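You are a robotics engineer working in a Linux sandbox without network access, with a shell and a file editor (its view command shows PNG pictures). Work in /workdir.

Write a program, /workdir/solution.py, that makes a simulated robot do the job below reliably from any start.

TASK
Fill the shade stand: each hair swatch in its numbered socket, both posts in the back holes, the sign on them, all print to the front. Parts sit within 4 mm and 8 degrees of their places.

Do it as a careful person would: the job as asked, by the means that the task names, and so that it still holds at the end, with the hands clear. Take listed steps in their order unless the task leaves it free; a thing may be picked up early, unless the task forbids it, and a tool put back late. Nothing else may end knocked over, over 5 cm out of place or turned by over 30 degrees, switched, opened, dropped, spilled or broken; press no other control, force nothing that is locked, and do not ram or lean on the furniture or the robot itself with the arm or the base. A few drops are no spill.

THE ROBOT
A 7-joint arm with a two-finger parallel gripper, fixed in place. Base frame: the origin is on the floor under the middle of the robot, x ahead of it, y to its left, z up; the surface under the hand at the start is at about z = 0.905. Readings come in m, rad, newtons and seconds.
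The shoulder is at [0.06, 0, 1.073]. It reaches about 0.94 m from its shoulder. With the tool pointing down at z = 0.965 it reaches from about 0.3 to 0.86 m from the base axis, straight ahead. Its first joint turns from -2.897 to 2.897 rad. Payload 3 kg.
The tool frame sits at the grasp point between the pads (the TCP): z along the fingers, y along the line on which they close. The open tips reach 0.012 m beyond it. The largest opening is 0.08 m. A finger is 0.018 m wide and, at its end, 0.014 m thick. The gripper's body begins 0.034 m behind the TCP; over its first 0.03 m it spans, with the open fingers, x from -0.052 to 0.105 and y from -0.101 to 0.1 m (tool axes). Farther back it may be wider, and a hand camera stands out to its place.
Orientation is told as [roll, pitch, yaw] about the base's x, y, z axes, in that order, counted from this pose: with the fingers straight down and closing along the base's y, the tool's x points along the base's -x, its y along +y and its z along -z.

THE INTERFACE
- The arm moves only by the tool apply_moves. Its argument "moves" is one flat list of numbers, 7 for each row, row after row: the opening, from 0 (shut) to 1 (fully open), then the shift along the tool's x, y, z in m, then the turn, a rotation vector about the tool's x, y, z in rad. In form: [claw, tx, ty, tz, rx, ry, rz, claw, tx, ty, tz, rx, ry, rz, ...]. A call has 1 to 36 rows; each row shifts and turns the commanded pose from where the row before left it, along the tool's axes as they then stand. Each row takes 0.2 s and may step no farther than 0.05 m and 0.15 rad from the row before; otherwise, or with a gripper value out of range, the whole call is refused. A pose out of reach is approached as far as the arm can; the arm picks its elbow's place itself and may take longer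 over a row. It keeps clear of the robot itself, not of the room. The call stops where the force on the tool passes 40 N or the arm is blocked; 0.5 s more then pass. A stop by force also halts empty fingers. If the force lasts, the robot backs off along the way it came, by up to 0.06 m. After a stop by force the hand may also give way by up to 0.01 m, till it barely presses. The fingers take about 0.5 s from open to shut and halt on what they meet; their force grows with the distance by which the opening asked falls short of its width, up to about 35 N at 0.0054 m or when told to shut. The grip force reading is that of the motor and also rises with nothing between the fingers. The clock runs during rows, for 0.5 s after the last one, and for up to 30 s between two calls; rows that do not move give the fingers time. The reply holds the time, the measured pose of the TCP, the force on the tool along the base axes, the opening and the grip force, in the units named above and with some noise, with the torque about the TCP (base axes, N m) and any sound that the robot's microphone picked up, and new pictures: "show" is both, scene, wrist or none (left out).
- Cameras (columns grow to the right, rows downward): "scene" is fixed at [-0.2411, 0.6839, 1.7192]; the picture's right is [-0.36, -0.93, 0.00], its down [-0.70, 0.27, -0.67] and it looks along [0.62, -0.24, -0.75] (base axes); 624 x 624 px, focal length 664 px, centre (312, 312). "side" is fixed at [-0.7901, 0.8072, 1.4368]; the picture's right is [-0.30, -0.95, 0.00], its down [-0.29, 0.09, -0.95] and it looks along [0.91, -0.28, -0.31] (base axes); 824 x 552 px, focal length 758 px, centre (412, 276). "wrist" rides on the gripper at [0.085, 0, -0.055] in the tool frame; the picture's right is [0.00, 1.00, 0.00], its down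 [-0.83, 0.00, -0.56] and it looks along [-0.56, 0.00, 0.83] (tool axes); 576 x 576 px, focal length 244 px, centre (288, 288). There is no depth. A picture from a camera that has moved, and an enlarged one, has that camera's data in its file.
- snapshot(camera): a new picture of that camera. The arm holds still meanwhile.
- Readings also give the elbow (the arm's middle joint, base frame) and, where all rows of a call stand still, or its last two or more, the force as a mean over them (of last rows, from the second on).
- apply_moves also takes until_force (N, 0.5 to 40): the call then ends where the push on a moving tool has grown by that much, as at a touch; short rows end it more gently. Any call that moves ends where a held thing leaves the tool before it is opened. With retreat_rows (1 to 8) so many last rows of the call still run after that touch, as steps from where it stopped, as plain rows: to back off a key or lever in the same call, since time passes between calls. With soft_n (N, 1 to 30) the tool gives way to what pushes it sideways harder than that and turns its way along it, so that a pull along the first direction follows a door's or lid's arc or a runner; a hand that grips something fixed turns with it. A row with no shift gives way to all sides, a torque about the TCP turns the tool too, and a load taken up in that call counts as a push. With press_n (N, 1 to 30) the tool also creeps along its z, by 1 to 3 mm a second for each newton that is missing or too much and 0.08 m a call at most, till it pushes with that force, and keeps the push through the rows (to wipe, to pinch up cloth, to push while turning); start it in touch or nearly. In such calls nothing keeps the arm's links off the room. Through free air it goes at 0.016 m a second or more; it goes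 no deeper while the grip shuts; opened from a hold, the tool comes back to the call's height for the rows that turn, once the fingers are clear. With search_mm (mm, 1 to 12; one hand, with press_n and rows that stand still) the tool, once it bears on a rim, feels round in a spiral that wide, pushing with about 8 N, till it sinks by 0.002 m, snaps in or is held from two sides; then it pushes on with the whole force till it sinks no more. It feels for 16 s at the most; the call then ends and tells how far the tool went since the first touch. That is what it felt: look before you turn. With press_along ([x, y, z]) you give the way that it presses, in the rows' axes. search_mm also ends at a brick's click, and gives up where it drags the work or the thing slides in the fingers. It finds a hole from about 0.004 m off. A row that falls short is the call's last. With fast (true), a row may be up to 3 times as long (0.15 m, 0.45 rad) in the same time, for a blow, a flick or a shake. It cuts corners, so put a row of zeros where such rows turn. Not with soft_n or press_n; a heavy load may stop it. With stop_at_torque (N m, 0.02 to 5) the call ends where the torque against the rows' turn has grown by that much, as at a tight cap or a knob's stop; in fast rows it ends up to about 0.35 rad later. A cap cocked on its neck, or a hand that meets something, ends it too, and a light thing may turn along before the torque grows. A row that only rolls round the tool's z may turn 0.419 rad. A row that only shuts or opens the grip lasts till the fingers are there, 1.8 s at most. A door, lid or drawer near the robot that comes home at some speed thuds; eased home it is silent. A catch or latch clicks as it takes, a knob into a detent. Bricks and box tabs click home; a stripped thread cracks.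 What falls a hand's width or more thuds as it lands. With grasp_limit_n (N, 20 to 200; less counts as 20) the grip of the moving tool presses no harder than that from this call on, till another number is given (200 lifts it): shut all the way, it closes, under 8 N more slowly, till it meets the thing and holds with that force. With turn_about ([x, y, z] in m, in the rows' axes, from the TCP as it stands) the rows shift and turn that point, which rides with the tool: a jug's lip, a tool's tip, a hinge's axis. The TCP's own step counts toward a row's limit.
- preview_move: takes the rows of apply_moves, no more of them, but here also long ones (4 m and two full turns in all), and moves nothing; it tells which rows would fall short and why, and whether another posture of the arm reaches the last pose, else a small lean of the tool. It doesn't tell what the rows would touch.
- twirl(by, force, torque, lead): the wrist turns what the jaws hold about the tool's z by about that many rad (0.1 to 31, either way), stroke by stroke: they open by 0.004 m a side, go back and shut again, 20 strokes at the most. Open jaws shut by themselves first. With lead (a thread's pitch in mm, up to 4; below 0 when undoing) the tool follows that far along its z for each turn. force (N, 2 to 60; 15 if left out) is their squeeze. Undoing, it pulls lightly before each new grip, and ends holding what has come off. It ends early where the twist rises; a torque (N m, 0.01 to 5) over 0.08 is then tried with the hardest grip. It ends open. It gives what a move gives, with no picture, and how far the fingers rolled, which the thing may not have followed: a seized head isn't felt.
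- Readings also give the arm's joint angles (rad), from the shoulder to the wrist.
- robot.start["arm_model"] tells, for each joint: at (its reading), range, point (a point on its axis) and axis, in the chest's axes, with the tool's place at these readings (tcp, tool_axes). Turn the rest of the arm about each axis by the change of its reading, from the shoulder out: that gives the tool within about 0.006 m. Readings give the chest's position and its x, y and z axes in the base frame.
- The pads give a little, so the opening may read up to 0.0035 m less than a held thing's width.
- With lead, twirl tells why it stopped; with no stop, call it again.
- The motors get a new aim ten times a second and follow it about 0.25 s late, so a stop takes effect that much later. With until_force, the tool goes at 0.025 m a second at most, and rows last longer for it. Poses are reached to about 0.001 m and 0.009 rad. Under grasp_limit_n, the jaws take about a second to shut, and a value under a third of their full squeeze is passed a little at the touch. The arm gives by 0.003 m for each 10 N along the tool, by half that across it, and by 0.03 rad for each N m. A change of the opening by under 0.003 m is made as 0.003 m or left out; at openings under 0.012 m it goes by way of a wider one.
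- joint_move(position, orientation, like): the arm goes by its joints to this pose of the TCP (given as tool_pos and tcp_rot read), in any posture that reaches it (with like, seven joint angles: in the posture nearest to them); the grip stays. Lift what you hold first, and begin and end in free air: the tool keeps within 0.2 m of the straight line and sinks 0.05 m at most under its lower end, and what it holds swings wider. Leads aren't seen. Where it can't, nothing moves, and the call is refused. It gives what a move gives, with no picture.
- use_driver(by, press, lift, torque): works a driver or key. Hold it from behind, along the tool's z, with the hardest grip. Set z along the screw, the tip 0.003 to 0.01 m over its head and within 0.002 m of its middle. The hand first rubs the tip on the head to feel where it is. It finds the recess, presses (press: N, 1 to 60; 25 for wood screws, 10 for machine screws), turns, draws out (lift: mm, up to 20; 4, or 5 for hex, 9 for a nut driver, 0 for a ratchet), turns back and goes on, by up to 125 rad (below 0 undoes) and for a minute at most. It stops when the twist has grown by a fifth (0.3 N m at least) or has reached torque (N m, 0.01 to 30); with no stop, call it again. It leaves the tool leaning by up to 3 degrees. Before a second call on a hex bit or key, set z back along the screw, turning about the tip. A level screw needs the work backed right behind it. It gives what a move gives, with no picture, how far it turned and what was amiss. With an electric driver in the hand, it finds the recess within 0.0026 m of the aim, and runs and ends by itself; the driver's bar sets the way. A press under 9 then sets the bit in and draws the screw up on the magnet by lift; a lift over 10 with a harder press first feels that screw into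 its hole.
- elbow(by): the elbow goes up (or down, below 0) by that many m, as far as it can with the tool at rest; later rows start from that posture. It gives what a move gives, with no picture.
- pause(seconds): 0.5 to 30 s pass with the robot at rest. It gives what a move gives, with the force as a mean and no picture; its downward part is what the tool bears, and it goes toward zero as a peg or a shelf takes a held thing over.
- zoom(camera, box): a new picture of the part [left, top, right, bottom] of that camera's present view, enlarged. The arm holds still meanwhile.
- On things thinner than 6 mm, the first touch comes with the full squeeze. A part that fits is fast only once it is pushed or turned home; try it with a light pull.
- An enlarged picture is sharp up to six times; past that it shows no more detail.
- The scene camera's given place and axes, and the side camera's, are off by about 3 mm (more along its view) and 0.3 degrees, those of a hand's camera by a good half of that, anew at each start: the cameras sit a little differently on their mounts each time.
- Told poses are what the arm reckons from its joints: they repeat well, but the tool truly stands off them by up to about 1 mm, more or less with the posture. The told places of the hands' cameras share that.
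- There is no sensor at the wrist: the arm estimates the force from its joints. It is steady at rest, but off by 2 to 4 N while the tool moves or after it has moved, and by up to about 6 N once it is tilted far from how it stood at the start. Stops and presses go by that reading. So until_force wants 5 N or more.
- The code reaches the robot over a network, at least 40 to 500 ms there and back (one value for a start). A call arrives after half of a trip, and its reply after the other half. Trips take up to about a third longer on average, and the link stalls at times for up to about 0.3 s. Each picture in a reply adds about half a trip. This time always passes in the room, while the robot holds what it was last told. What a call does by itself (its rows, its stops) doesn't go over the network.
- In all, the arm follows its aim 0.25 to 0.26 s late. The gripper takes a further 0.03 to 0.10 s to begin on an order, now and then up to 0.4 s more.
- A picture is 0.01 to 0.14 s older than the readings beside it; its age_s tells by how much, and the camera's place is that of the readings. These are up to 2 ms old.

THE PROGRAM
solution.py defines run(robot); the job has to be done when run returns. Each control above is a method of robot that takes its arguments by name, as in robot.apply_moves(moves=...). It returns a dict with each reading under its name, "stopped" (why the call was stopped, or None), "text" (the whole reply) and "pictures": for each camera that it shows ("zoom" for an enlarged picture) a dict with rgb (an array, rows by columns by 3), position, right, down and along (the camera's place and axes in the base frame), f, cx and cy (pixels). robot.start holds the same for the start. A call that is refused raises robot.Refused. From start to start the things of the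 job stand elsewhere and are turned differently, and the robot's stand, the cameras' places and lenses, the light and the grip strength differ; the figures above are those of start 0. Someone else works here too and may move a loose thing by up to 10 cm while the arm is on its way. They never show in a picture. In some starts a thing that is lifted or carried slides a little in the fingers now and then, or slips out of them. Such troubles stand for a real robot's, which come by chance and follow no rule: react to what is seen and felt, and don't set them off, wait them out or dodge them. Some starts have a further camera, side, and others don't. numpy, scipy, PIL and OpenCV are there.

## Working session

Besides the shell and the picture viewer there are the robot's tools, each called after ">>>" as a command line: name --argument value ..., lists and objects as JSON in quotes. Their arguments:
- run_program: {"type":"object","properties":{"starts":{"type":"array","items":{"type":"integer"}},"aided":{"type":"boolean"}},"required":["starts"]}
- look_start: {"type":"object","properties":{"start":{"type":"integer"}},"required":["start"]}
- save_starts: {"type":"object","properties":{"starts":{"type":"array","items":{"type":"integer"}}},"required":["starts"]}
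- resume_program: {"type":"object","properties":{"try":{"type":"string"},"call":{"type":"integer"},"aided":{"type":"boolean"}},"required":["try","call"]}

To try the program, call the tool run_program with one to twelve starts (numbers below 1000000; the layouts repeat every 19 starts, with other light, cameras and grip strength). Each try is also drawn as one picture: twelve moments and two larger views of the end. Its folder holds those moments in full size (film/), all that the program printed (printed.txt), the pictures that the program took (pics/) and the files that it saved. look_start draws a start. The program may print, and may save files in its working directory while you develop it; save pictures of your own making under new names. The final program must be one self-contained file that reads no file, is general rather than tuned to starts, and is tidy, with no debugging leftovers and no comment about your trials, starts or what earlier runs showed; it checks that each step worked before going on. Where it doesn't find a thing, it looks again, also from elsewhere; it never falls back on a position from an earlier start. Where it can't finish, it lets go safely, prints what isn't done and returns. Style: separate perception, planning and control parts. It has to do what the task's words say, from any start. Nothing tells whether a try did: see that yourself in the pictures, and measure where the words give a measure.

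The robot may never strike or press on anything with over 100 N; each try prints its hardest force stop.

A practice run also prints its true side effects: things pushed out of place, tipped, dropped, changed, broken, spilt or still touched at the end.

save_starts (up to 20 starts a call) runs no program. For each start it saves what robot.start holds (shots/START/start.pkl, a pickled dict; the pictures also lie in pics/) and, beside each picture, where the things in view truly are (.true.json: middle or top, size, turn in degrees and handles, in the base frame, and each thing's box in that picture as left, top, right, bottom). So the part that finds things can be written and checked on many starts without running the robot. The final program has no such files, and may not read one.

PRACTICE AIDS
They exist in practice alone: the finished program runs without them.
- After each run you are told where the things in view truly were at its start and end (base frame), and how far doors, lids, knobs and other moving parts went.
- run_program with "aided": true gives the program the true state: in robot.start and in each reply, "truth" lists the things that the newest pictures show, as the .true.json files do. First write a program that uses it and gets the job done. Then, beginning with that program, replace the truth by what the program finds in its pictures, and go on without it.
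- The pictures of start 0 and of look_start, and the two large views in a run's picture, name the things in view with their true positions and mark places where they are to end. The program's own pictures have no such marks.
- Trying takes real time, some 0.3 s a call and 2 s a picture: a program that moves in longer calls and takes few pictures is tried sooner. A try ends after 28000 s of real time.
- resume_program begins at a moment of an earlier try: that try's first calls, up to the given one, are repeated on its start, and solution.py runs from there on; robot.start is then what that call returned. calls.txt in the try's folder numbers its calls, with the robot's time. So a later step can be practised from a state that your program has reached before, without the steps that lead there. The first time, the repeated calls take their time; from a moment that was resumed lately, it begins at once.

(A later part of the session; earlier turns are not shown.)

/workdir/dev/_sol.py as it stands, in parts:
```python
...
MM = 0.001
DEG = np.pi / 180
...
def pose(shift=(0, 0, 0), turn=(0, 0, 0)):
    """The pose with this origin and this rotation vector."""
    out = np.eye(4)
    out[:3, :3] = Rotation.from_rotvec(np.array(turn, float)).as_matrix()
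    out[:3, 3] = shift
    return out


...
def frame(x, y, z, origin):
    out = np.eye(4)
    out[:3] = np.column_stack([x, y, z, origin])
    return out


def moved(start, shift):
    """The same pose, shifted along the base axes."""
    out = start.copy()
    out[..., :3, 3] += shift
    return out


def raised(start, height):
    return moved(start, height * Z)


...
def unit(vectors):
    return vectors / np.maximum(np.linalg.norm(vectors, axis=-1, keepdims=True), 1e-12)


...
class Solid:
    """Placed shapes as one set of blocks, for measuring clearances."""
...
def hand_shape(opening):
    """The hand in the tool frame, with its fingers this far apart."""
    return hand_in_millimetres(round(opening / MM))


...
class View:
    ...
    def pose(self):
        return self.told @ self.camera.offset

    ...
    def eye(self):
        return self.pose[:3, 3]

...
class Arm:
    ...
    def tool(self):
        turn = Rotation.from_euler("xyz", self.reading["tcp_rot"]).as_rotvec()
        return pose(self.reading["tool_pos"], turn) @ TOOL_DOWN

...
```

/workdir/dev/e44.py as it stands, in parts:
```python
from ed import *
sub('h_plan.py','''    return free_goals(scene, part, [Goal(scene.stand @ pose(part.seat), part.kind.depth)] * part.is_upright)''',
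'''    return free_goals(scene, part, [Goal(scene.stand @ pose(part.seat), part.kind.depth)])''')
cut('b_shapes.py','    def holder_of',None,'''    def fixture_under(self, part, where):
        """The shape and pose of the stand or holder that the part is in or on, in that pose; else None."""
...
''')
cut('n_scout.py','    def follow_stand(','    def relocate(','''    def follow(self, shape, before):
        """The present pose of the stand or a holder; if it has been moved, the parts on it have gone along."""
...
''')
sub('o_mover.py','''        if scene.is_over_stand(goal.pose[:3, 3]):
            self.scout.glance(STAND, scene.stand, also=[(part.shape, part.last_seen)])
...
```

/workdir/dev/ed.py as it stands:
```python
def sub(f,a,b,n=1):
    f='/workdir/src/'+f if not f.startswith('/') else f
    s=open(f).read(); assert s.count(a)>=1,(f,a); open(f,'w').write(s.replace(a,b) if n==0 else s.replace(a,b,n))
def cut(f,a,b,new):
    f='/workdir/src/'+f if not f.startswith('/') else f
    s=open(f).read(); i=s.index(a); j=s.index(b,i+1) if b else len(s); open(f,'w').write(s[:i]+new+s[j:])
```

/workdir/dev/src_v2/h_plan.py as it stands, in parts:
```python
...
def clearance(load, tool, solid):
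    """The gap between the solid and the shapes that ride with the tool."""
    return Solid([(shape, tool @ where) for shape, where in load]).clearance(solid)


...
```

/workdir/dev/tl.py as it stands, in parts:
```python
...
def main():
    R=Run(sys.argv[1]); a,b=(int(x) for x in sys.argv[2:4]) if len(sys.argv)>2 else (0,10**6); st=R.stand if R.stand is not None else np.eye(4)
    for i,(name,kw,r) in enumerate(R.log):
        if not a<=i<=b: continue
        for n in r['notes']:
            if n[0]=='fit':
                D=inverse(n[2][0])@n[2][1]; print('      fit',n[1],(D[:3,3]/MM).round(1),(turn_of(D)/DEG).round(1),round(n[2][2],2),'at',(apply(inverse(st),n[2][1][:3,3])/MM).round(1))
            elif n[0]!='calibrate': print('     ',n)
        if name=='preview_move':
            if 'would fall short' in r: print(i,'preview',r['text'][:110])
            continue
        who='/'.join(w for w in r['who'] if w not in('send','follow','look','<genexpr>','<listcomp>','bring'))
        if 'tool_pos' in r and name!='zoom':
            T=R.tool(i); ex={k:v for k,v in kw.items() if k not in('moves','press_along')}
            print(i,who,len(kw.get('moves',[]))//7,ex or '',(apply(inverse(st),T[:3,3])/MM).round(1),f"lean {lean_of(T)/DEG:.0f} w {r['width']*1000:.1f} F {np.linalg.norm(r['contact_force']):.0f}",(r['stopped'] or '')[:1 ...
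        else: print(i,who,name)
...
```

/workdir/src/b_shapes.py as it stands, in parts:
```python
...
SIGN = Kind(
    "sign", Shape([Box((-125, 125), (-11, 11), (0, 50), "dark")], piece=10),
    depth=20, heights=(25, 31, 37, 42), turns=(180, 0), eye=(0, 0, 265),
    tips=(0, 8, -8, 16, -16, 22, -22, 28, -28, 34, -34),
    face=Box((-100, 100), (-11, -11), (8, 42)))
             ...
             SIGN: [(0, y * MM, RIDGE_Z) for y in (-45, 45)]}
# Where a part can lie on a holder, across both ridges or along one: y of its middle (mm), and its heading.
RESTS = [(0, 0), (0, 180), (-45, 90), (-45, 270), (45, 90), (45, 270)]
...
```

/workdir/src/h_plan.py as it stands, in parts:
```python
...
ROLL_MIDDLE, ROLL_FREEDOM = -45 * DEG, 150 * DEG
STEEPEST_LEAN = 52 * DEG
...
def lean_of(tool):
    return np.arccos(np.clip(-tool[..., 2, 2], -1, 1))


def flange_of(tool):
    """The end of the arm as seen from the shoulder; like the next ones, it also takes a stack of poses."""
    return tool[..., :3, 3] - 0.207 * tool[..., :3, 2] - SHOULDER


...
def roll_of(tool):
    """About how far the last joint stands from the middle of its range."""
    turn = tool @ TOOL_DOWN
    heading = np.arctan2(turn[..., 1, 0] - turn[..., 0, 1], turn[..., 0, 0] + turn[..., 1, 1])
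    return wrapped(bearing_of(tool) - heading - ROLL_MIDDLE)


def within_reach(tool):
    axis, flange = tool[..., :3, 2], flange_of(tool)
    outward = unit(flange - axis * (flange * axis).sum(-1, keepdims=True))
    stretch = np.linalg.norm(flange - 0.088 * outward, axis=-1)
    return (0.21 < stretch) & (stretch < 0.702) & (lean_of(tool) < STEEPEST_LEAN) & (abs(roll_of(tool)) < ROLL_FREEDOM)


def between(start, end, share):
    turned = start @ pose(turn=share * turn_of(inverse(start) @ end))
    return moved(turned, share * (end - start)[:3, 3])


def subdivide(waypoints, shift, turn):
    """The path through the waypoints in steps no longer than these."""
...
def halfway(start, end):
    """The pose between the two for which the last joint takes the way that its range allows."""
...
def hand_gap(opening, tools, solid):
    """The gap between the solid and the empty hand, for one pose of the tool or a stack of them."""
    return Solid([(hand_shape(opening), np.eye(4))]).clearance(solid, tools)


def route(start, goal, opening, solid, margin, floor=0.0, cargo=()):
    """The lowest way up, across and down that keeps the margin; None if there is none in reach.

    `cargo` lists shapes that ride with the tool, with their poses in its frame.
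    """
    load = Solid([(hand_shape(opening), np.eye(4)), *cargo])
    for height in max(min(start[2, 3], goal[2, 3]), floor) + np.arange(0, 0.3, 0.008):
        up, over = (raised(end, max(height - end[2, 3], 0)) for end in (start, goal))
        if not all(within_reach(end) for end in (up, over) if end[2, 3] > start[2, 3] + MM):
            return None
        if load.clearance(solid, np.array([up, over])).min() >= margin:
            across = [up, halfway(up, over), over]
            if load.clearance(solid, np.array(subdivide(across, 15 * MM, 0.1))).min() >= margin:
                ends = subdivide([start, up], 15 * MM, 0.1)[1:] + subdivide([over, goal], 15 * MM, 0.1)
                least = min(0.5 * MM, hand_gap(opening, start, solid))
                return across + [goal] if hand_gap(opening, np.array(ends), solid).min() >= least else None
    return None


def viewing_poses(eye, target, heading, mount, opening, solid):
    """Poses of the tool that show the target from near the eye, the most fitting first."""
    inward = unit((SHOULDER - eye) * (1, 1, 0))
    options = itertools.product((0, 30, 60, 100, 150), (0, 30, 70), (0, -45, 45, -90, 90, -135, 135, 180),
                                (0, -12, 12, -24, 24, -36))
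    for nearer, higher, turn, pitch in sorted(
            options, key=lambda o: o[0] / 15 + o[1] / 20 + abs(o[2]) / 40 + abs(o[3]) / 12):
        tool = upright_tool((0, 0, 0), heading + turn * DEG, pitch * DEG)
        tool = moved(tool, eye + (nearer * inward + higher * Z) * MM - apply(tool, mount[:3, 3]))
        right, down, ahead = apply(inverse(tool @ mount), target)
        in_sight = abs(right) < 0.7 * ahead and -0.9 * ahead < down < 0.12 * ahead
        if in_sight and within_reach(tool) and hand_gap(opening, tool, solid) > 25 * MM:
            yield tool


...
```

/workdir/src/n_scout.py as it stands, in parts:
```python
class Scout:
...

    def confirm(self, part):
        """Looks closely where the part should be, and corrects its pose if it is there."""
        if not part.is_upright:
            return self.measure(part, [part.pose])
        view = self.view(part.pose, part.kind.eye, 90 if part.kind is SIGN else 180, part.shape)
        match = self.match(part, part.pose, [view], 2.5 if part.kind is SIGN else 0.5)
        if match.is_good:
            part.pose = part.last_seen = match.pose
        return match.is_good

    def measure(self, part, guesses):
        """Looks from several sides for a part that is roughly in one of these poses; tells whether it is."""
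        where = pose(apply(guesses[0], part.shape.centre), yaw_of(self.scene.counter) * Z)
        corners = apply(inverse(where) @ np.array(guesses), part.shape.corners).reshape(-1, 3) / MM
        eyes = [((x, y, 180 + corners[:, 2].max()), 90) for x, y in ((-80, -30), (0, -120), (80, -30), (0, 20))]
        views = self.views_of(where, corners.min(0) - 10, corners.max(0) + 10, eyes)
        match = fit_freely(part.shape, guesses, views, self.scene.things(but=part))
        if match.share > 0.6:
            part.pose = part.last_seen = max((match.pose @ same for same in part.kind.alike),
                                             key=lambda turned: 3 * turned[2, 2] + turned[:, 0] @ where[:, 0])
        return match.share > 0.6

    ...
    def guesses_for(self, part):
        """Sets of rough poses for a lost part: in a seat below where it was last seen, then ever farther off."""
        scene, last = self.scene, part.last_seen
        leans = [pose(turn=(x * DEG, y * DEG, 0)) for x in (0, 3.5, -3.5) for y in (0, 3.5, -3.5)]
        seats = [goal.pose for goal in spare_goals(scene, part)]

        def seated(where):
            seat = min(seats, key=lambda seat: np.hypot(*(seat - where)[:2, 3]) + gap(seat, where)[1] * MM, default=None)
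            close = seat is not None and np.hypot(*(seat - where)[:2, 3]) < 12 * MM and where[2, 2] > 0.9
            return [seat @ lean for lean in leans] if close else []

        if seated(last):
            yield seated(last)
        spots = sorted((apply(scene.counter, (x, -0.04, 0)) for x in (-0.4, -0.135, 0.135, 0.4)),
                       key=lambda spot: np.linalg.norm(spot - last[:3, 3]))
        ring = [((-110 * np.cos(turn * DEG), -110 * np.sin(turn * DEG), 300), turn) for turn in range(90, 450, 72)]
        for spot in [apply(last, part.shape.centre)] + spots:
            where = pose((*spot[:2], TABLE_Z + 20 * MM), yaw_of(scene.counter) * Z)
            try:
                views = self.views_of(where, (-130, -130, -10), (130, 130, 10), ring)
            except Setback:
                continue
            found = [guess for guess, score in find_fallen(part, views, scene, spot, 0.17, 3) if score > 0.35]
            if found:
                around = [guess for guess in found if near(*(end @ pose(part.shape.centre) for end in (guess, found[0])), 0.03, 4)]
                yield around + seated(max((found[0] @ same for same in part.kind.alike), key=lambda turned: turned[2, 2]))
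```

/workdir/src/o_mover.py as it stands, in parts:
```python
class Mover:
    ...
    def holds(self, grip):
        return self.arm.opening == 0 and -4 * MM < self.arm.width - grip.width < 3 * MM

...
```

```bash
cd /workdir/dev; cat > e45.py <<'EOF'
from ed import *
cut('h_plan.py','def within_reach(tool):','def between(','''def within_reach(tool, slack=0):
    """Whether the arm gets there with ease; with a slack of 1, whether it just gets there."""
    axis, flange = tool[..., :3, 2], flange_of(tool)
    outward = unit(flange - axis * (flange * axis).sum(-1, keepdims=True))
    stretch = np.linalg.norm(flange - 0.088 * outward, axis=-1)
    return ((0.21 - 0.01 * slack < stretch) & (stretch < 0.7 + 0.008 * slack)
            & (lean_of(tool) < STEEPEST_LEAN + 10 * DEG * slack) & (abs(roll_of(tool)) < ROLL_FREEDOM + 10 * DEG * slack))


''')
cut('h_plan.py','def route(start','def viewing_poses','''def crossing(start, end):
    """Waypoints from one pose to the other, drawn in toward the shoulder as far as the arm's reach demands."""
    ends = [start, halfway(start, end), end]
    for inward in (0, 0.04, 0.08, 0.14):
        way = [moved(tool, -inward * unit(flange_of(tool) * (1, 1, 0))) for tool in ends]
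        way = [start, *way, end] if inward else way
        if within_reach(np.array(subdivide(way, 30 * MM, 0.1)), 1).all():
            return way
    return None


def route(start, goal, opening, solid, margin, floor=0.0, cargo=()):
    """The lowest way up, across and down that keeps the margin; None if there is none in reach.

    `cargo` lists shapes that ride with the tool, with their poses in its frame.
    """
    load = Solid([(hand_shape(opening), np.eye(4)), *cargo])
    for height in max(min(start[2, 3], goal[2, 3]), floor) + np.arange(0, 0.3, 0.008):
        up, over = (raised(end, max(height - end[2, 3], 0)) for end in (start, goal))
        if load.clearance(solid, np.array([up, over])).min() >= margin:
            across = crossing(up, over)
            if across is None:
                return None
            if load.clearance(solid, np.array(subdivide(across, 15 * MM, 0.1))).min() >= margin:
                ends = subdivide([start, up], 15 * MM, 0.1)[1:] + subdivide([over, goal], 15 * MM, 0.1)
                least = min(0.5 * MM, hand_gap(opening, start, solid))
                return across + [goal] if hand_gap(opening, np.array(ends), solid).min() >= least else None
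    return None


''')
EOF
python e45.py; python tl.py 016_start3 494 545; python tl.py 016_start3 622 632
```

```text
      fit glance [0.  0.6 0. ] [ 0.  -0.   0.3] 0.8 at [69.  12.7 44. ]
      ('scene', 'next_move', {'stand': array([[ 0.708,  0.707,  0.   ,  0.409],
       [-0.707,  0.708,  0.   ,  0.481],
       [ 0.   ,  0.   ,  1.   ,  0.905],
       [ 0.   ,  0.   ,  0.   ,  1.   ]]), 'counter': array([[ 0.708,  0.707,  0.   ,  0.409],
       [-0.707,  0.708,  0.   ,  0.481],
       [ 0.   ,  0.   ,  1.   ,  0.905],
       [ 0.   ,  0.   ,  0.   ,  1.   ]]), 'holders': [array([[ 0.769,  0.639,  0.   ,  0.565],
       [-0.639,  0.769,  0.   ,  0.246],
       [ 0.   ,  0.   ,  1.   ,  0.905],
       [ 0.   ,  0.   ,  0.   ,  1.   ]]), array([[ 0.787,  0.617,  0.   ,  0.162],
       [-0.617,  0.787,  0.   ,  0.632],
       [ 0.   ,  0.   ,  1.   ,  0.905],
       [ 0.   ,  0.   ,  0.   ,  1.   ]])], 'parts': [('swatch 1', 'swatch', array([[-0.701, -0.424, -0.573,  0.285],
       [-0.713,  0.417,  0.564,  0.538],
       [-0.001,  0.804, -0.595,  0.956],
       [ 0.   ,  0.   ,  0.   ,  1.   ]]), array([-0.115, -0.035,  0.014]), 1), ('swatch 2', 'swatch', array([[ 0.79 ,  0.613,  0.   ,  0.151],
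       [-0.613,  0.79 , -0.002,  0.583],
       [-0.001,  0.001,  1.   ,  0.91 ],
       [ 0.   ,  0.   ,  0.   ,  1.   ]]), array([-0.069, -0.035,  0.014]), 0), ('swatch 3', 'swatch', array([[ 0.708,  0.707,  0.   ,  0.368],
       [-0.707,  0.708,  0.   ,  0.472],
       [ 0.   ,  0.   ,  1.   ,  0.919],
       [ 0.   ,  0.   ,  0.   ,  1.   ]]), array([-0.023, -0.035,  0.014]), 1), ('swatch 4', 'swatch', array([[ 0.708,  0.707,  0.   ,  0.401],
       [-0.707,  0.708,  0.   ,  0.44 ],
       [ 0.   ,  0.   ,  1.   ,  0.919],
       [ 0.   ,  0.   ,  0.   ,  1.   ]]), array([ 0.023, -0.035,  0.014]), 1), ('swatch 5', 'swatch', array([[ 0.708,  0.707,  0.   ,  0.433],
       [-0.707,  0.708,  0.   ,  0.407],
       [ 0.   ,  0.   ,  1.   ,  0.919],
       [ 0.   ,  0.   ,  0.   ,  1.   ]]), array([ 0.069, -0.035,  0.014]), 1), ('swatch 6', 'swatch', array([[ 0.708,  0.707,  0.   ,  0.466],
       [-0.707,  0.708,  0.   ,  0.375],
       [ 0.   ,  0.   ,  1.   ,  0.919],
       [ 0.   ,  0.   ,  0.   ,  1.   ]]), array([ 0.115, -0.035,  0.014]), 1), ('swatch 7', 'swatch', array([[ 0.793,  0.609,  0.001,  0.207],
       [-0.609,  0.793, -0.001,  0.654],
       [-0.002,  0.   ,  1.   ,  0.91 ],
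       [ 0.   ,  0.   ,  0.   ,  1.   ]]), array([-0.115,  0.012,  0.044]), 0), ('swatch 8', 'swatch', array([[ 0.769,  0.64 , -0.001,  0.587],
       [-0.64 ,  0.769,  0.002,  0.169],
       [ 0.002, -0.001,  1.   ,  0.91 ],
       [ 0.   ,  0.   ,  0.   ,  1.   ]]), array([-0.069,  0.012,  0.044]), 0), ('swatch 9', 'swatch', None, array([-0.023,  0.012,  0.044]), 1), ('swatch 10', 'swatch', array([[ 0.708,  0.707,  0.   ,  0.434],
       [-0.707,  0.708,  0.   ,  0.473],
       [ 0.   ,  0.   ,  1.   ,  0.949],
       [ 0.   ,  0.   ,  0.   ,  1.   ]]), array([0.023, 0.012, 0.044]), 1), ('swatch 11', 'swatch', array([[ 0.708,  0.707,  0.   ,  0.466],
       [-0.707,  0.708,  0.   ,  0.44 ],
       [ 0.   ,  0.   ,  1.   ,  0.949],
       [ 0.   ,  0.   ,  0.   ,  1.   ]]), array([0.069, 0.012, 0.044]), 1), ('swatch 12', 'swatch', array([[ 0.708,  0.707,  0.   ,  0.499],
       [-0.707,  0.708,  0.   ,  0.408],
       [ 0.   ,  0.   ,  1.   ,  0.949],
       [ 0.   ,  0.   ,  0.   ,  1.   ]]), array([0.115, 0.012, 0.044]), 2), ('left post', 'post', array([[ 0.787,  0.617,  0.   ,  0.241],
       [-0.617,  0.787,  0.   ,  0.627],
       [ 0.   ,  0.   ,  1.   ,  0.91 ],
       [ 0.   ,  0.   ,  0.   ,  1.   ]]), array([-0.1  ,  0.047,  0.036]), 1), ('right post', 'post', array([[ 0.754,  0.657,  0.001,  0.644],
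       [-0.657,  0.754, -0.002,  0.239],
       [-0.002,  0.   ,  1.   ,  0.91 ],
       [ 0.   ,  0.   ,  0.   ,  1.   ]]), array([0.1  , 0.047, 0.036]), 0), ('sign', 'sign', array([[ 0.755,  0.656,  0.001,  0.34 ],
       [-0.656,  0.755, -0.   ,  0.36 ],
       [-0.001, -0.   ,  1.   ,  0.904],
       [ 0.   ,  0.   ,  0.   ,  1.   ]]), array([0.   , 0.047, 0.141]), 0)]})
495 complete/step/confirm/measure/views_of/view/go/call 13  [-241.4    8.3  180.7] lean 0 w 27.9 F 2 
496 complete/step/confirm/measure/views_of/view/call zoom
498 complete/step/confirm/measure/views_of/view/go/call 4  [-160.9  -83.3  180. ] lean 0 w 27.9 F 1 
499 complete/step/confirm/measure/views_of/view/call zoom
501 complete/step/confirm/measure/views_of/view/go/call 4  [-82.3   7.7 180.4] lean 0 w 27.9 F 2 
502 complete/step/confirm/measure/views_of/view/call zoom
504 complete/step/confirm/measure/views_of/view/go/call 4  [-160.8   57.4  180.8] lean 0 w 27.9 F 2 
505 complete/step/confirm/measure/views_of/view/call zoom
      fit attempt [-0.1 -0.2  0.4] [0.1 0.2 0.7] 0.92 at [-128.9  -47.2   50.7]
507 complete/step/approach/go/call 14  [-154.9  -46.5   83.4] lean 17 w 32.0 F 2 
508 complete/step/glance_at/glance/call snapshot
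      fit glance [ 0.2  0.6 -0.1] [-0. -0. -0.] 0.88 at [-129.2  -47.4   51.2]
509 complete/step/take/call 9 {'until_force': 9} [-154.8  -47.2   40.5] lean 17 w 32.0 F 1 
510 complete/step/take/call 1 {'until_force': 9} [-154.7  -47.    41.8] lean 17 w 32.0 F 1 
511 complete/step/take/set_opening/call 1  [-153.9  -47.9   41.5] lean 17 w 25.2 F 1 
512 complete/step/_new_put/put/move/call 11  [-153.8  -47.9  144.1] lean 17 w 25.2 F 2 
513 complete/step/_new_put/put/move/call 28  [-491.2 -129.5  143.7] lean 20 w 25.2 F 2 
514 complete/step/_new_put/put/move/call 33 {'until_force': 7} [-491.  -129.7   17. ] lean 20 w 25.2 F 1 
515 complete/step/_new_put/put/move/call 1 {'until_force': 7} [-490.6 -130.5   16. ] lean 20 w 25.2 F 1 
516 complete/step/_new_put/put/move/call 1 {'until_force': 7} [-491.  -131.1   16.1] lean 20 w 25.2 F 3 
517 complete/step/_new_put/put/release/back_off/set_opening/call 1  [-491.3 -131.4   15.2] lean 20 w 50.3 F 2 
518 complete/step/_new_put/put/release/back_off/call 5  [-491.5 -130.5   56.9] lean 20 w 50.3 F 2 
      ('scene', 'next_move', {'stand': array([[ 0.708,  0.707,  0.   ,  0.409],
       [-0.707,  0.708,  0.   ,  0.481],
       [ 0.   ,  0.   ,  1.   ,  0.905],
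       [ 0.   ,  0.   ,  0.   ,  1.   ]]), 'counter': array([[ 0.708,  0.707,  0.   ,  0.409],
       [-0.707,  0.708,  0.   ,  0.481],
       [ 0.   ,  0.   ,  1.   ,  0.905],
       [ 0.   ,  0.   ,  0.   ,  1.   ]]), 'holders': [array([[ 0.769,  0.639,  0.   ,  0.565],
       [-0.639,  0.769,  0.   ,  0.246],
       [ 0.   ,  0.   ,  1.   ,  0.905],
       [ 0.   ,  0.   ,  0.   ,  1.   ]]), array([[ 0.787,  0.617,  0.   ,  0.162],
       [-0.617,  0.787,  0.   ,  0.632],
       [ 0.   ,  0.   ,  1.   ,  0.905],
       [ 0.   ,  0.   ,  0.   ,  1.   ]])], 'parts': [('swatch 1', 'swatch', array([[-0.001, -0.   ,  1.   , -0.056],
       [ 1.   , -0.   ,  0.001,  0.735],
       [ 0.   ,  1.   ,  0.   ,  0.913],
       [ 0.   ,  0.   ,  0.   ,  1.   ]]), array([-0.115, -0.035,  0.014]), 2), ('swatch 2', 'swatch', array([[ 0.79 ,  0.613,  0.   ,  0.151],
       [-0.613,  0.79 , -0.002,  0.583],
       [-0.001,  0.001,  1.   ,  0.91 ],
       [ 0.   ,  0.   ,  0.   ,  1.   ]]), array([-0.069, -0.035,  0.014]), 0), ('swatch 3', 'swatch', array([[ 0.708,  0.707,  0.   ,  0.368],
       [-0.707,  0.708,  0.   ,  0.472],
       [ 0.   ,  0.   ,  1.   ,  0.919],
       [ 0.   ,  0.   ,  0.   ,  1.   ]]), array([-0.023, -0.035,  0.014]), 1), ('swatch 4', 'swatch', array([[ 0.708,  0.707,  0.   ,  0.401],
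       [-0.707,  0.708,  0.   ,  0.44 ],
       [ 0.   ,  0.   ,  1.   ,  0.919],
       [ 0.   ,  0.   ,  0.   ,  1.   ]]), array([ 0.023, -0.035,  0.014]), 1), ('swatch 5', 'swatch', array([[ 0.708,  0.707,  0.   ,  0.433],
       [-0.707,  0.708,  0.   ,  0.407],
       [ 0.   ,  0.   ,  1.   ,  0.919],
       [ 0.   ,  0.   ,  0.   ,  1.   ]]), array([ 0.069, -0.035,  0.014]), 1), ('swatch 6', 'swatch', array([[ 0.708,  0.707,  0.   ,  0.466],
       [-0.707,  0.708,  0.   ,  0.375],
       [ 0.   ,  0.   ,  1.   ,  0.919],
       [ 0.   ,  0.   ,  0.   ,  1.   ]]), array([ 0.115, -0.035,  0.014]), 1), ('swatch 7', 'swatch', array([[ 0.793,  0.609,  0.001,  0.207],
       [-0.609,  0.793, -0.001,  0.654],
       [-0.002,  0.   ,  1.   ,  0.91 ],
       [ 0.   ,  0.   ,  0.   ,  1.   ]]), array([-0.115,  0.012,  0.044]), 0), ('swatch 8', 'swatch', array([[ 0.769,  0.64 , -0.001,  0.587],
       [-0.64 ,  0.769,  0.002,  0.169],
       [ 0.002, -0.001,  1.   ,  0.91 ],
       [ 0.   ,  0.   ,  0.   ,  1.   ]]), array([-0.069,  0.012,  0.044]), 0), ('swatch 9', 'swatch', None, array([-0.023,  0.012,  0.044]), 1), ('swatch 10', 'swatch', array([[ 0.708,  0.707,  0.   ,  0.434],
       [-0.707,  0.708,  0.   ,  0.473],
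       [ 0.   ,  0.   ,  1.   ,  0.949],
       [ 0.   ,  0.   ,  0.   ,  1.   ]]), array([0.023, 0.012, 0.044]), 1), ('swatch 11', 'swatch', array([[ 0.708,  0.707,  0.   ,  0.466],
       [-0.707,  0.708,  0.   ,  0.44 ],
       [ 0.   ,  0.   ,  1.   ,  0.949],
       [ 0.   ,  0.   ,  0.   ,  1.   ]]), array([0.069, 0.012, 0.044]), 1), ('swatch 12', 'swatch', array([[ 0.708,  0.707,  0.   ,  0.499],
       [-0.707,  0.708,  0.   ,  0.408],
       [ 0.   ,  0.   ,  1.   ,  0.949],
       [ 0.   ,  0.   ,  0.   ,  1.   ]]), array([0.115, 0.012, 0.044]), 2), ('left post', 'post', array([[ 0.787,  0.617,  0.   ,  0.241],
       [-0.617,  0.787,  0.   ,  0.627],
       [ 0.   ,  0.   ,  1.   ,  0.91 ],
       [ 0.   ,  0.   ,  0.   ,  1.   ]]), array([-0.1  ,  0.047,  0.036]), 1), ('right post', 'post', array([[ 0.754,  0.657,  0.001,  0.644],
       [-0.657,  0.754, -0.002,  0.239],
       [-0.002,  0.   ,  1.   ,  0.91 ],
       [ 0.   ,  0.   ,  0.   ,  1.   ]]), array([0.1  , 0.047, 0.036]), 0), ('sign', 'sign', array([[ 0.755,  0.656,  0.001,  0.34 ],
       [-0.656,  0.755, -0.   ,  0.36 ],
       [-0.001, -0.   ,  1.   ,  0.904],
       [ 0.   ,  0.   ,  0.   ,  1.   ]]), array([0.   , 0.047, 0.141]), 0)]})
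520 complete/step/confirm/measure/views_of/view/go/call 6  [-509.1  -99.8  126.3] lean 12 w 50.3 F 2 
521 complete/step/confirm/measure/views_of/view/call zoom
523 complete/step/confirm/measure/views_of/view/go/call 6  [-479.7 -155.1  142. ] lean 0 w 50.3 F 1 
524 complete/step/confirm/measure/views_of/view/call zoom
526 complete/step/confirm/measure/views_of/view/go/call 6  [-399.3  -65.   142.2] lean 0 w 50.3 F 1 
527 complete/step/confirm/measure/views_of/view/call zoom
529 complete/step/confirm/measure/views_of/view/go/call 8  [-420.3  -40.9  141.6] lean 0 w 50.3 F 1 
530 complete/step/confirm/measure/views_of/view/call zoom
      fit attempt [ 0.   3.  -0.1] [ 4.6 -0.1  1.2] 0.92 at [-509.1 -149.1   11. ]
532 complete/step/approach/go/call 12  [-471.2 -111.6   60.1] lean 50 w 50.3 F 3 
533 complete/step/glance_at/glance/call snapshot
      fit glance [-0.2 -0.2  1.1] [ 0.  0. -0.] 1.0 at [-508.2 -148.5   10.7]
534 complete/step/take/call 9 {'until_force': 9} [-472.  -112.5   17.7] lean 50 w 50.3 F 3 
535 complete/step/take/set_opening/call 1  [-471.9 -112.6   17.7] lean 50 w 21.1 F 3 
536 complete/step/_new_put/put/move/call 10  [-471.9 -113.7  114. ] lean 50 w 21.1 F 3 
537 complete/step/_new_put/put/move/call 22  [-340.3 -130.6  112.7] lean 45 w 21.1 F 3 
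538 complete/step/_new_put/put/glance/call snapshot
      fit glance [ 0.1  0.1 -0.2] [-0.2 -0.1 -0.1] 0.96 at [-282.1  -67.3   -0.2]
539 complete/step/_new_put/put/insert/move/call 8 {'until_force': 10} [-341.2 -130.    83.4] lean 45 w 21.1 F 1 
540 complete/step/_new_put/put/insert/aim/call zoom
      fit aim [0.4 0.3 0.1] [-0.7 -0.2  0. ] 0.84 at [-343.  -119.2   32.2]
541 complete/step/_new_put/put/insert/move/call 4 {'until_force': 10} [-341.1 -129.5   76.2] lean 44 w 21.1 F 2 
542 complete/step/_new_put/put/insert/move/call 12 {'until_force': 15} [-341.3 -130.1   57.5] lean 45 w 21.1 F 7 
543 complete/step/_new_put/put/insert/move/call 1 {'until_force': 15} [-341.5 -130.1   57.5] lean 44 w 21.1 F 14 
544 complete/step/_new_put/put/insert/move/call 1 {'until_force': 15} [-341.5 -130.1   57.4] lean 44 w 21.1 F 19 
545 complete/step/_new_put/put/insert/press_down/call 10 {'press_n': 14} [-341.4 -130.2   57.4] lean 44 w 21.1 F 14 
622 complete/step/_new_put/put/release/back_off/set_opening/call 1  [-69.5  11.8 106.5] lean 0 w 27.9 F 1 
623 complete/step/_new_put/put/release/back_off/call 5  [-68.9  10.7 144.8] lean 0 w 27.9 F 1 
624 complete/step/_new_put/put/release/back_off/call 1  [-69.6  12.5 147.7] lean 0 w 27.9 F 1 
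625 complete/step/glance_at/glance/call snapshot
      fit glance [ 0.3 -0.6  0.1] [-0.  -0.  -0.1] 0.88 at [-68.7  11.5  44.1]
      ('scene', 'next_move', {'stand': array([[ 0.708,  0.707,  0.   ,  0.409],
       [-0.707,  0.708,  0.   ,  0.481],
       [ 0.   ,  0.   ,  1.   ,  0.905],
       [ 0.   ,  0.   ,  0.   ,  1.   ]]), 'counter': array([[ 0.708,  0.707,  0.   ,  0.409],
       [-0.707,  0.708,  0.   ,  0.481],
       [ 0.   ,  0.   ,  1.   ,  0.905],
       [ 0.   ,  0.   ,  0.   ,  1.   ]]), 'holders': [array([[ 0.769,  0.639,  0.   ,  0.565],
       [-0.639,  0.769,  0.   ,  0.246],
       [ 0.   ,  0.   ,  1.   ,  0.905],
       [ 0.   ,  0.   ,  0.   ,  1.   ]]), array([[ 0.787,  0.617,  0.   ,  0.162],
       [-0.617,  0.787,  0.   ,  0.632],
       [ 0.   ,  0.   ,  1.   ,  0.905],
       [ 0.   ,  0.   ,  0.   ,  1.   ]])], 'parts': [('swatch 1', 'swatch', array([[-0.787, -0.617,  0.   ,  0.082],
       [ 0.617, -0.787,  0.   ,  0.638],
       [ 0.   ,  0.   ,  1.   ,  0.91 ],
       [ 0.   ,  0.   ,  0.   ,  1.   ]]), array([-0.115, -0.035,  0.014]), 3), ('swatch 2', 'swatch', array([[ 0.708,  0.707,  0.   ,  0.336],
       [-0.707,  0.708,  0.   ,  0.505],
       [ 0.   ,  0.   ,  1.   ,  0.919],
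       [ 0.   ,  0.   ,  0.   ,  1.   ]]), array([-0.069, -0.035,  0.014]), 1), ('swatch 3', 'swatch', array([[ 0.708,  0.707,  0.   ,  0.368],
       [-0.707,  0.708,  0.   ,  0.472],
       [ 0.   ,  0.   ,  1.   ,  0.919],
       [ 0.   ,  0.   ,  0.   ,  1.   ]]), array([-0.023, -0.035,  0.014]), 1), ('swatch 4', 'swatch', array([[ 0.708,  0.707,  0.   ,  0.401],
       [-0.707,  0.708,  0.   ,  0.44 ],
       [ 0.   ,  0.   ,  1.   ,  0.919],
       [ 0.   ,  0.   ,  0.   ,  1.   ]]), array([ 0.023, -0.035,  0.014]), 1), ('swatch 5', 'swatch', array([[ 0.708,  0.707,  0.   ,  0.433],
       [-0.707,  0.708,  0.   ,  0.407],
       [ 0.   ,  0.   ,  1.   ,  0.919],
       [ 0.   ,  0.   ,  0.   ,  1.   ]]), array([ 0.069, -0.035,  0.014]), 1), ('swatch 6', 'swatch', array([[ 0.708,  0.707,  0.   ,  0.466],
       [-0.707,  0.708,  0.   ,  0.375],
       [ 0.   ,  0.   ,  1.   ,  0.919],
       [ 0.   ,  0.   ,  0.   ,  1.   ]]), array([ 0.115, -0.035,  0.014]), 1), ('swatch 7', 'swatch', array([[ 0.793,  0.609,  0.001,  0.207],
       [-0.609,  0.793, -0.001,  0.654],
       [-0.002,  0.   ,  1.   ,  0.91 ],
       [ 0.   ,  0.   ,  0.   ,  1.   ]]), array([-0.115,  0.012,  0.044]), 0), ('swatch 8', 'swatch', array([[ 0.708,  0.707,  0.   ,  0.369],
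       [-0.707,  0.708,  0.   ,  0.538],
       [ 0.   ,  0.   ,  1.   ,  0.949],
       [ 0.   ,  0.   ,  0.   ,  1.   ]]), array([-0.069,  0.012,  0.044]), 1), ('swatch 9', 'swatch', None, array([-0.023,  0.012,  0.044]), 1), ('swatch 10', 'swatch', array([[ 0.708,  0.707,  0.   ,  0.434],
       [-0.707,  0.708,  0.   ,  0.473],
       [ 0.   ,  0.   ,  1.   ,  0.949],
       [ 0.   ,  0.   ,  0.   ,  1.   ]]), array([0.023, 0.012, 0.044]), 1), ('swatch 11', 'swatch', array([[ 0.708,  0.707,  0.   ,  0.466],
       [-0.707,  0.708,  0.   ,  0.44 ],
       [ 0.   ,  0.   ,  1.   ,  0.949],
       [ 0.   ,  0.   ,  0.   ,  1.   ]]), array([0.069, 0.012, 0.044]), 1), ('swatch 12', 'swatch', array([[ 0.708,  0.707,  0.   ,  0.499],
       [-0.707,  0.708,  0.   ,  0.408],
       [ 0.   ,  0.   ,  1.   ,  0.949],
       [ 0.   ,  0.   ,  0.   ,  1.   ]]), array([0.115, 0.012, 0.044]), 2), ('left post', 'post', array([[ 0.787,  0.617,  0.   ,  0.241],
       [-0.617,  0.787,  0.   ,  0.627],
       [ 0.   ,  0.   ,  1.   ,  0.91 ],
       [ 0.   ,  0.   ,  0.   ,  1.   ]]), array([-0.1  ,  0.047,  0.036]), 1), ('right post', 'post', array([[-0.769, -0.639,  0.   ,  0.543],
       [ 0.639, -0.769,  0.   ,  0.323],
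       [ 0.   ,  0.   ,  1.   ,  0.91 ],
       [ 0.   ,  0.   ,  0.   ,  1.   ]]), array([0.1  , 0.047, 0.036]), 1), ('sign', 'sign', array([[ 0.755,  0.656,  0.001,  0.34 ],
       [-0.656,  0.755, -0.   ,  0.36 ],
       [-0.001, -0.   ,  1.   ,  0.904],
       [ 0.   ,  0.   ,  0.   ,  1.   ]]), array([0.   , 0.047, 0.141]), 0)]})
627 complete/step/confirm/view/go/call 22  [-307.5 -116.6  153.2] lean 0 w 27.9 F 0 
628 complete/step/confirm/view/call zoom
      fit match [-0.3 -0.2  0.1] [-0.1 -0.2 -0.2] 0.35 at [-342.  -119.8    5.6]
630 complete/step/search/_new_reloc/relocate/go/call 4  [-307.2 -116.7  250.7] lean 0 w 27.9 F 1 
632 complete/step/search/_new_reloc/relocate/views_of/view/go/call 30  [-70.  -35.2 286. ] lean 0 w 27.9 F 1 
```

```bash
cd /workdir/dev; cat > e46.py <<'EOF'
from ed import *
sub('/workdir/dev/tl.py',"elif n[0]!='calibrate'","elif n[0] not in('calibrate','scene')")
sub('/workdir/dev/tl.py',"if n[0]=='fit':","if n[0]=='fit' and n[1]=='attempt': pass\n            elif n[0]=='fit':")
sub('/workdir/dev/tl.py',"'<listcomp>','bring')","'<listcomp>','bring','complete','step','call','_new_put','_new_reloc','search')")
cut('n_scout.py','    def confirm(','    def measure(','''    def confirm(self, part):
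        """Looks closely where the part should be, and corrects its pose if it is there."""
        if not part.is_upright:
            return self.measure(part, [part.pose])
        view = self.view(part.pose, part.kind.eye, 90 if part.kind is SIGN else 180, part.shape)
        match = self.match(part, part.pose, [view], 2.5 if part.kind is SIGN else 0.5)
        if match.is_good:
            part.pose = part.last_seen = match.pose
        return match.is_good or (part.kind is not SIGN and self.measure(part, part.pose @ LEANS))

''')
sub('n_scout.py','''        leans = [pose(turn=(x * DEG, y * DEG, 0)) for x in (0, 3.5, -3.5) for y in (0, 3.5, -3.5)]
''','')
sub('n_scout.py','[seat @ lean for lean in leans] if close','list(seat @ LEANS) if close')
sub('b_shapes.py','''# Where a part can lie on a holder''','''LEANS = np.array([pose(turn=(x * DEG, y * DEG, 0)) for x in (0, 3.5, -3.5) for y in (0, 3.5, -3.5)])  # in a loose slot
# Where a part can lie on a holder''')
sub('o_mover.py','''-4 * MM < self.arm.width - grip.width < 3 * MM''','''0.75 * grip.width - MM < self.arm.width < grip.width + 3 * MM''')
EOF
python e46.py; ./build.sh dev/hook.py dev/trace.py dev/drop.py
```

```text
2036 solution.py
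```

>>> run_program --starts '[4,10,12]' --aided true

```text
start 4: the program crashed; ended at 1559 s after 954 calls; force stops 0; side effects: swatch brown on the floor; picture: runs/017_start4/film.png
truly, at the start (base frame, m): black hair swatch middle [0.467, 0.211, 0.952], turned -46.0 degrees; brown hair swatch middle [0.042, 0.592, 0.952], turned -46.0 degrees; red hair swatch middle [0.502, 0.305, 0.952], turned -46.0 degrees; orange hair swatch middle [0.076, 0.687, 0.952], turned -46.0 degrees; gold hair swatch middle [-0.019, 0.656, 0.952], turned -46.0 degrees; cream hair swatch middle [0.437, 0.243, 0.952], turned -46.0 degrees; grey hair swatch middle [0.107, 0.655, 0.952], turned -46.0 degrees; pink hair swatch middle [0.497, 0.179, 0.952], turned -46.0 degrees; purple hair swatch middle [0.073, 0.561, 0.952], turned -46.0 degrees; blue hair swatch middle [0.406, 0.275, 0.952], turned -46.0 degrees; teal hair swatch middle [0.532, 0.273, 0.952], turned -46.0 degrees; green hair swatch middle [0.011, 0.624, 0.952], turned -46.0 degrees; gold sign post middle [0.045, 0.718, 0.972], turned -46.0 degrees; gold sign post middle [0.562, 0.241, 0.972], turned -46.0 degrees; black shade sign middle [0.237, 0.436, 0.93], turned -49.0 degrees; black shade stand middle [0.339, 0.48, 0.935], turned -45.0 degrees
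truly, at the end (base frame, m): black hair swatch middle [0.199, -0.043, 0.059], turned -163.0 degrees; brown hair swatch middle [-1.071, 0.193, 0.008], turned 103.0 degrees; red hair swatch middle [0.298, 0.472, 0.96], turned -45.0 degrees; orange hair swatch middle [0.33, 0.44, 0.96], turned -45.0 degrees; gold hair swatch middle [0.363, 0.407, 0.96], turned -45.0 degrees; cream hair swatch middle [0.395, 0.374, 0.96], turned -45.0 degrees; grey hair swatch middle [0.266, 0.57, 0.99], turned -45.0 degrees; pink hair swatch middle [0.312, 0.39, 0.913], turned 44.0 degrees; purple hair swatch middle [0.115, 0.56, 0.921], turned -53.0 degrees; blue hair swatch middle [0.364, 0.472, 0.99], turned -45.0 degrees; teal hair swatch middle [0.396, 0.44, 0.99], turned -45.0 degrees; green hair swatch middle [0.429, 0.408, 0.99], turned -45.0 degrees; gold sign post middle [0.131, 0.633, 0.97], turned -48.0 degrees; gold sign post middle [0.472, 0.336, 0.972], turned 44.0 degrees; black shade sign middle [0.236, 0.436, 0.93], turned -50.0 degrees; wooden swatch holder middle [0.066, 0.637, 0.916], turned -48.0 degrees
truly, parts that move: first purple clip jaw turns from 0 (shut) to 28 (open) degrees: -0 at the start, -0 to -0 on the way, -0 at the end; second purple clip jaw turns from 0 (shut) to 28 (open) degrees: -0 at the start, -0 to -0 on the way, -0 at the end
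65 DROP swatch 1 [252. -96. 126.]
swatch 1: it slipped out of the fingers; looking again.
   70 171 found swatch 1 lost true [ 271. -469. -846.] 90
180 DROP swatch 2 [-216.  -99.  126.]
swatch 2: it slipped out of the fingers; looking again.
   185 230 found swatch 2 [-239.  -80.   14.] tilt 94 true [-239.  -80.   14.] 94
335 DROP swatch 9 [-196.  -98.  103.]
swatch 9: it slipped out of the fingers; looking again.
   340 389 found swatch 9 [-225. -107.   16.] tilt 86 true [-225. -107.   16.] 86
   508 swatch 2 drag [-200.    0.    0.] 2s
swatch 2: it did not follow the fingers; looking again.
   538 599 found swatch 2 [-412.  -36.    8.] tilt 94 true [-412.  -36.    8.] 94
   599 swatch 2 lay 1s
swatch 2: it slipped out of the fingers; looking again.
   619 670 found swatch 2 [-415.  -66.   11.] tilt 98 true [-415.  -65.   11.] 98
   670 swatch 2 lay 1s
   694 swatch 2 slot 0s
swatch 2: it slipped out of the fingers; looking again.
   717 818 found swatch 2 lost true [ -794. -1199.  -897.] 94
851 DROP swatch 8 [114. -41. 149.]
swatch 8: it slipped out of the fingers; looking again.
   856 955 found swatch 8 lost true [ 45. -83.   8.] 94
cpu 267.6 calls 956
Traceback (most recent call last):
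  File "solution.py", line 1978, in run
    _run(rec)
    ~~~~^^^^^
  File "solution.py", line 1942, in run
    Job(robot).run()
    ~~~~~~~~~~~~~~^^
  File "solution.py", line 1878, in run
    self.complete(SWATCH)
    ~~~~~~~~~~~~~^^^^^^^^
  File "solution.py", line 1891, in complete
    while self.step(self.open_parts(kinds)):
          ~~~~~~~~~^^^^^^^^^^^^^^^^^^^^^^^^
  File "solution.py", line 1910, in step
    move = next_move(self.scene, parts)
  File "solution.py", line 2004, in next_move
    t0 = _tm.process_time(); m = _next(scene, parts); dt = _tm.process_time() - t0
                                 ~~~~~^^^^^^^^^^^^^^
  File "solution.py", line 1306, in next_move
    move = move_of(scene, part)
  File "solution.py", line 1262, in clearing_move
    spots = [apply(part.pose, part.shape.centre)] + [apply(scene.stand, part.seat)] * part.is_upright
                                                    ~~~~~~~~~~~~~~~~~~~~~~~~~~~~~~~~^~~~~~~~~~~~~~~~~
TypeError: can't multiply sequence by non-int of type 'numpy.bool'

start 10: the program crashed; ended at 1216 s after 760 calls; force stops 0; side effects: none; picture: runs/017_start10/film.png
truly, at the start (base frame, m): black hair swatch middle [0.489, 0.19, 0.952], turned -29.0 degrees; brown hair swatch middle [0.05, 0.648, 0.952], turned -69.0 degrees; red hair swatch middle [0.494, 0.29, 0.952], turned -29.0 degrees; orange hair swatch middle [0.118, 0.722, 0.952], turned -69.0 degrees; gold hair swatch middle [0.018, 0.73, 0.952], turned -69.0 degrees; cream hair swatch middle [0.451, 0.211, 0.952], turned -29.0 degrees; grey hair swatch middle [0.134, 0.681, 0.952], turned -69.0 degrees; pink hair swatch middle [0.528, 0.169, 0.952], turned -29.0 degrees; purple hair swatch middle [0.066, 0.607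, 0.952], turned -69.0 degrees; blue hair swatch middle [0.412, 0.233, 0.952], turned -29.0 degrees; teal hair swatch middle [0.533, 0.269, 0.952], turned -29.0 degrees; green hair swatch middle [0.034, 0.689, 0.952], turned -69.0 degrees; gold sign post middle [0.102, 0.763, 0.972], turned -69.0 degrees; gold sign post middle [0.571, 0.248, 0.972], turned -29.0 degrees; black shade sign middle [0.261, 0.394, 0.93], turned -35.0 degrees; black shade stand middle [0.339, 0.48, 0.935], turned -45.0 degrees
truly, at the end (base frame, m): black hair swatch middle [0.233, 0.537, 0.96], turned -45.0 degrees; brown hair swatch middle [0.265, 0.504, 0.96], turned -45.0 degrees; red hair swatch middle [0.298, 0.471, 0.96], turned -45.0 degrees; orange hair swatch middle [0.33, 0.44, 0.96], turned -45.0 degrees; gold hair swatch middle [0.362, 0.407, 0.96], turned -45.0 degrees; cream hair swatch middle [0.395, 0.374, 0.96], turned -45.0 degrees; grey hair swatch middle [0.266, 0.57, 0.99], turned -45.0 degrees; pink hair swatch middle [0.299, 0.538, 0.99], turned -45.0 degrees; purple hair swatch middle [0.331, 0.505, 0.99], turned -45.0 degrees; blue hair swatch middle [0.363, 0.472, 0.99], turned -45.0 degrees; teal hair swatch middle [0.395, 0.44, 0.99], turned -45.0 degrees; green hair swatch middle [0.429, 0.407, 0.99], turned -45.0 degrees; gold sign post middle [0.455, 0.312, 0.972], turned -29.0 degrees; gold sign post middle [0.207, 0.642, 0.911], turned 40.0 degrees; black shade sign middle [0.261, 0.394, 0.93], turned -35.0 degrees; black shade stand middle [0.339, 0.48, 0.935], turned -45.0 degrees
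truly, parts that move: second purple clip jaw turns from 0 (shut) to 28 (open) degrees: -0 at the start, -0 to -0 on the way, -0 at the end; first purple clip jaw turns from 0 (shut) to 28 (open) degrees: -0 at the start, -0 to -0 on the way, -0 at the end
93 DROP swatch 2 [-322.  -85.   48.]
swatch 2: it slipped out of the fingers; looking again.
   98 135 found swatch 2 [-323.  -87.   46.] tilt 1 true [-324.  -86.   47.] 0
   135 swatch 2 home 0s
238 DROP swatch 7 [-272.   -2.  101.]
swatch 7: it slipped out of the fingers; looking again.
   243 293 found swatch 7 [-259.   -4.   35.] tilt 90 true [-259.   -4.   35.] 90
404 DROP swatch 5 [-107.  -41.  131.]
swatch 5: it slipped out of the fingers; looking again.
   409 456 found swatch 5 [-163.  -73.    8.] tilt 95 true [-163.  -73.    8.] 94
   505 swatch 5 lay 1s
   529 swatch 5 slot 0s
right post: it slipped out of the fingers; looking again.
   581 629 found right post [-207.   21.    6.] tilt 90 true [-208.   22.    6.] 90
   629 swatch 5 home 0s
   675 swatch 7 lay 1s
   699 swatch 7 slot 0s
   733 swatch 7 home 0s
cpu 124.3 calls 762
Traceback (most recent call last):
  File "solution.py", line 1978, in run
    _run(rec)
    ~~~~^^^^^
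  File "solution.py", line 1942, in run
    Job(robot).run()
    ~~~~~~~~~~~~~~^^
  File "solution.py", line 1879, in run
    self.complete(SWATCH, POST)
    ~~~~~~~~~~~~~^^^^^^^^^^^^^^
  File "solution.py", line 1891, in complete
    while self.step(self.open_parts(kinds)):
          ~~~~~~~~~^^^^^^^^^^^^^^^^^^^^^^^^
  File "solution.py", line 1910, in step
    move = next_move(self.scene, parts)
  File "solution.py", line 2004, in next_move
    t0 = _tm.process_time(); m = _next(scene, parts); dt = _tm.process_time() - t0
                                 ~~~~~^^^^^^^^^^^^^^
  File "solution.py", line 1306, in next_move
    move = move_of(scene, part)
  File "solution.py", line 1262, in clearing_move
    spots = [apply(part.pose, part.shape.centre)] + [apply(scene.stand, part.seat)] * part.is_upright
                                                    ~~~~~~~~~~~~~~~~~~~~~~~~~~~~~~~~^~~~~~~~~~~~~~~~~
TypeError: can't multiply sequence by non-int of type 'numpy.bool'

start 12: the program ran to its end; ended at 1221 s after 851 calls; force stops 0; side effects: none; picture: runs/017_start12/film.png
truly, at the start (base frame, m): black hair swatch middle [0.529, 0.161, 0.952], turned -28.0 degrees; brown hair swatch middle [0.139, 0.591, 0.952], turned -34.0 degrees; red hair swatch middle [0.532, 0.261, 0.952], turned -28.0 degrees; orange hair swatch middle [0.153, 0.691, 0.952], turned -34.0 degrees; gold hair swatch middle [0.066, 0.64, 0.952], turned -34.0 degrees; cream hair swatch middle [0.49, 0.182, 0.952], turned -28.0 degrees; grey hair swatch middle [0.19, 0.666, 0.952], turned -34.0 degrees; pink hair swatch middle [0.568, 0.141, 0.952], turned -28.0 degrees; purple hair swatch middle [0.176, 0.567, 0.952], turned -34.0 degrees; blue hair swatch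 middle [0.451, 0.202, 0.952], turned -28.0 degrees; teal hair swatch middle [0.571, 0.241, 0.952], turned -28.0 degrees; green hair swatch middle [0.103, 0.616, 0.952], turned -34.0 degrees; gold sign post middle [0.116, 0.715, 0.972], turned -34.0 degrees; gold sign post middle [0.61, 0.221, 0.972], turned -28.0 degrees; black shade sign middle [0.315, 0.349, 0.93], turned -34.0 degrees; wooden swatch holder middle [0.146, 0.641, 0.916], turned -34.0 degrees
truly, at the end (base frame, m): black hair swatch middle [0.268, 0.502, 0.96], turned -45.0 degrees; brown hair swatch middle [0.3, 0.469, 0.96], turned -45.0 degrees; red hair swatch middle [0.333, 0.436, 0.96], turned -45.0 degrees; orange hair swatch middle [0.365, 0.404, 0.96], turned -45.0 degrees; gold hair swatch middle [0.398, 0.371, 0.96], turned -45.0 degrees; cream hair swatch middle [0.431, 0.339, 0.96], turned -45.0 degrees; grey hair swatch middle [0.301, 0.534, 0.99], turned -44.0 degrees; pink hair swatch middle [0.333, 0.502, 0.99], turned -45.0 degrees; purple hair swatch middle [0.366, 0.47, 0.99], turned -45.0 degrees; blue hair swatch middle [0.398, 0.437, 0.99], turned -45.0 degrees; teal hair swatch middle [0.431, 0.405, 0.99], turned -45.0 degrees; green hair swatch middle [0.464, 0.372, 0.99], turned -45.0 degrees; gold sign post middle [0.336, 0.548, 1.003], turned -45.0 degrees; gold sign post middle [0.478, 0.408, 1.003], turned -135.0 degrees; black shade sign middle [0.407, 0.479, 1.071], turned -45.0 degrees; wooden swatch holder middle [0.146, 0.641, 0.916], turned -34.0 degrees
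truly, parts that move: first purple clip jaw turns from 0 (shut) to 28 (open) degrees: -0 at the start, -0 to -0 on the way, -0 at the end
305 DROP swatch 5 [-158.  -59.  135.]
swatch 5: it slipped out of the fingers; looking again.
   310 359 found swatch 5 [-165.  -71.    8.] tilt 94 true [-166.  -70.    8.] 94
   359 swatch 5 lay 1s
   381 swatch 5 slot 0s
429 DROP right post [238. -20. 125.]
right post: it slipped out of the fingers; looking again.
   434 481 found right post [214.  25.  19.] tilt 80 true [213.  25.  18.] 100
   506 swatch 5 home 0s
swatch 11: it is not where it was; looking again.
   561 635 found swatch 11 [351.  14.  31.] tilt 120 true [351.  15.  31.] 119
   635 swatch 11 lay 2s
   660 swatch 11 slot 0s
   700 swatch 11 home 0s
   733 right post slot 0s
   790 right post home 0s
The stand is filled.
cpu 152.9 calls 853
```

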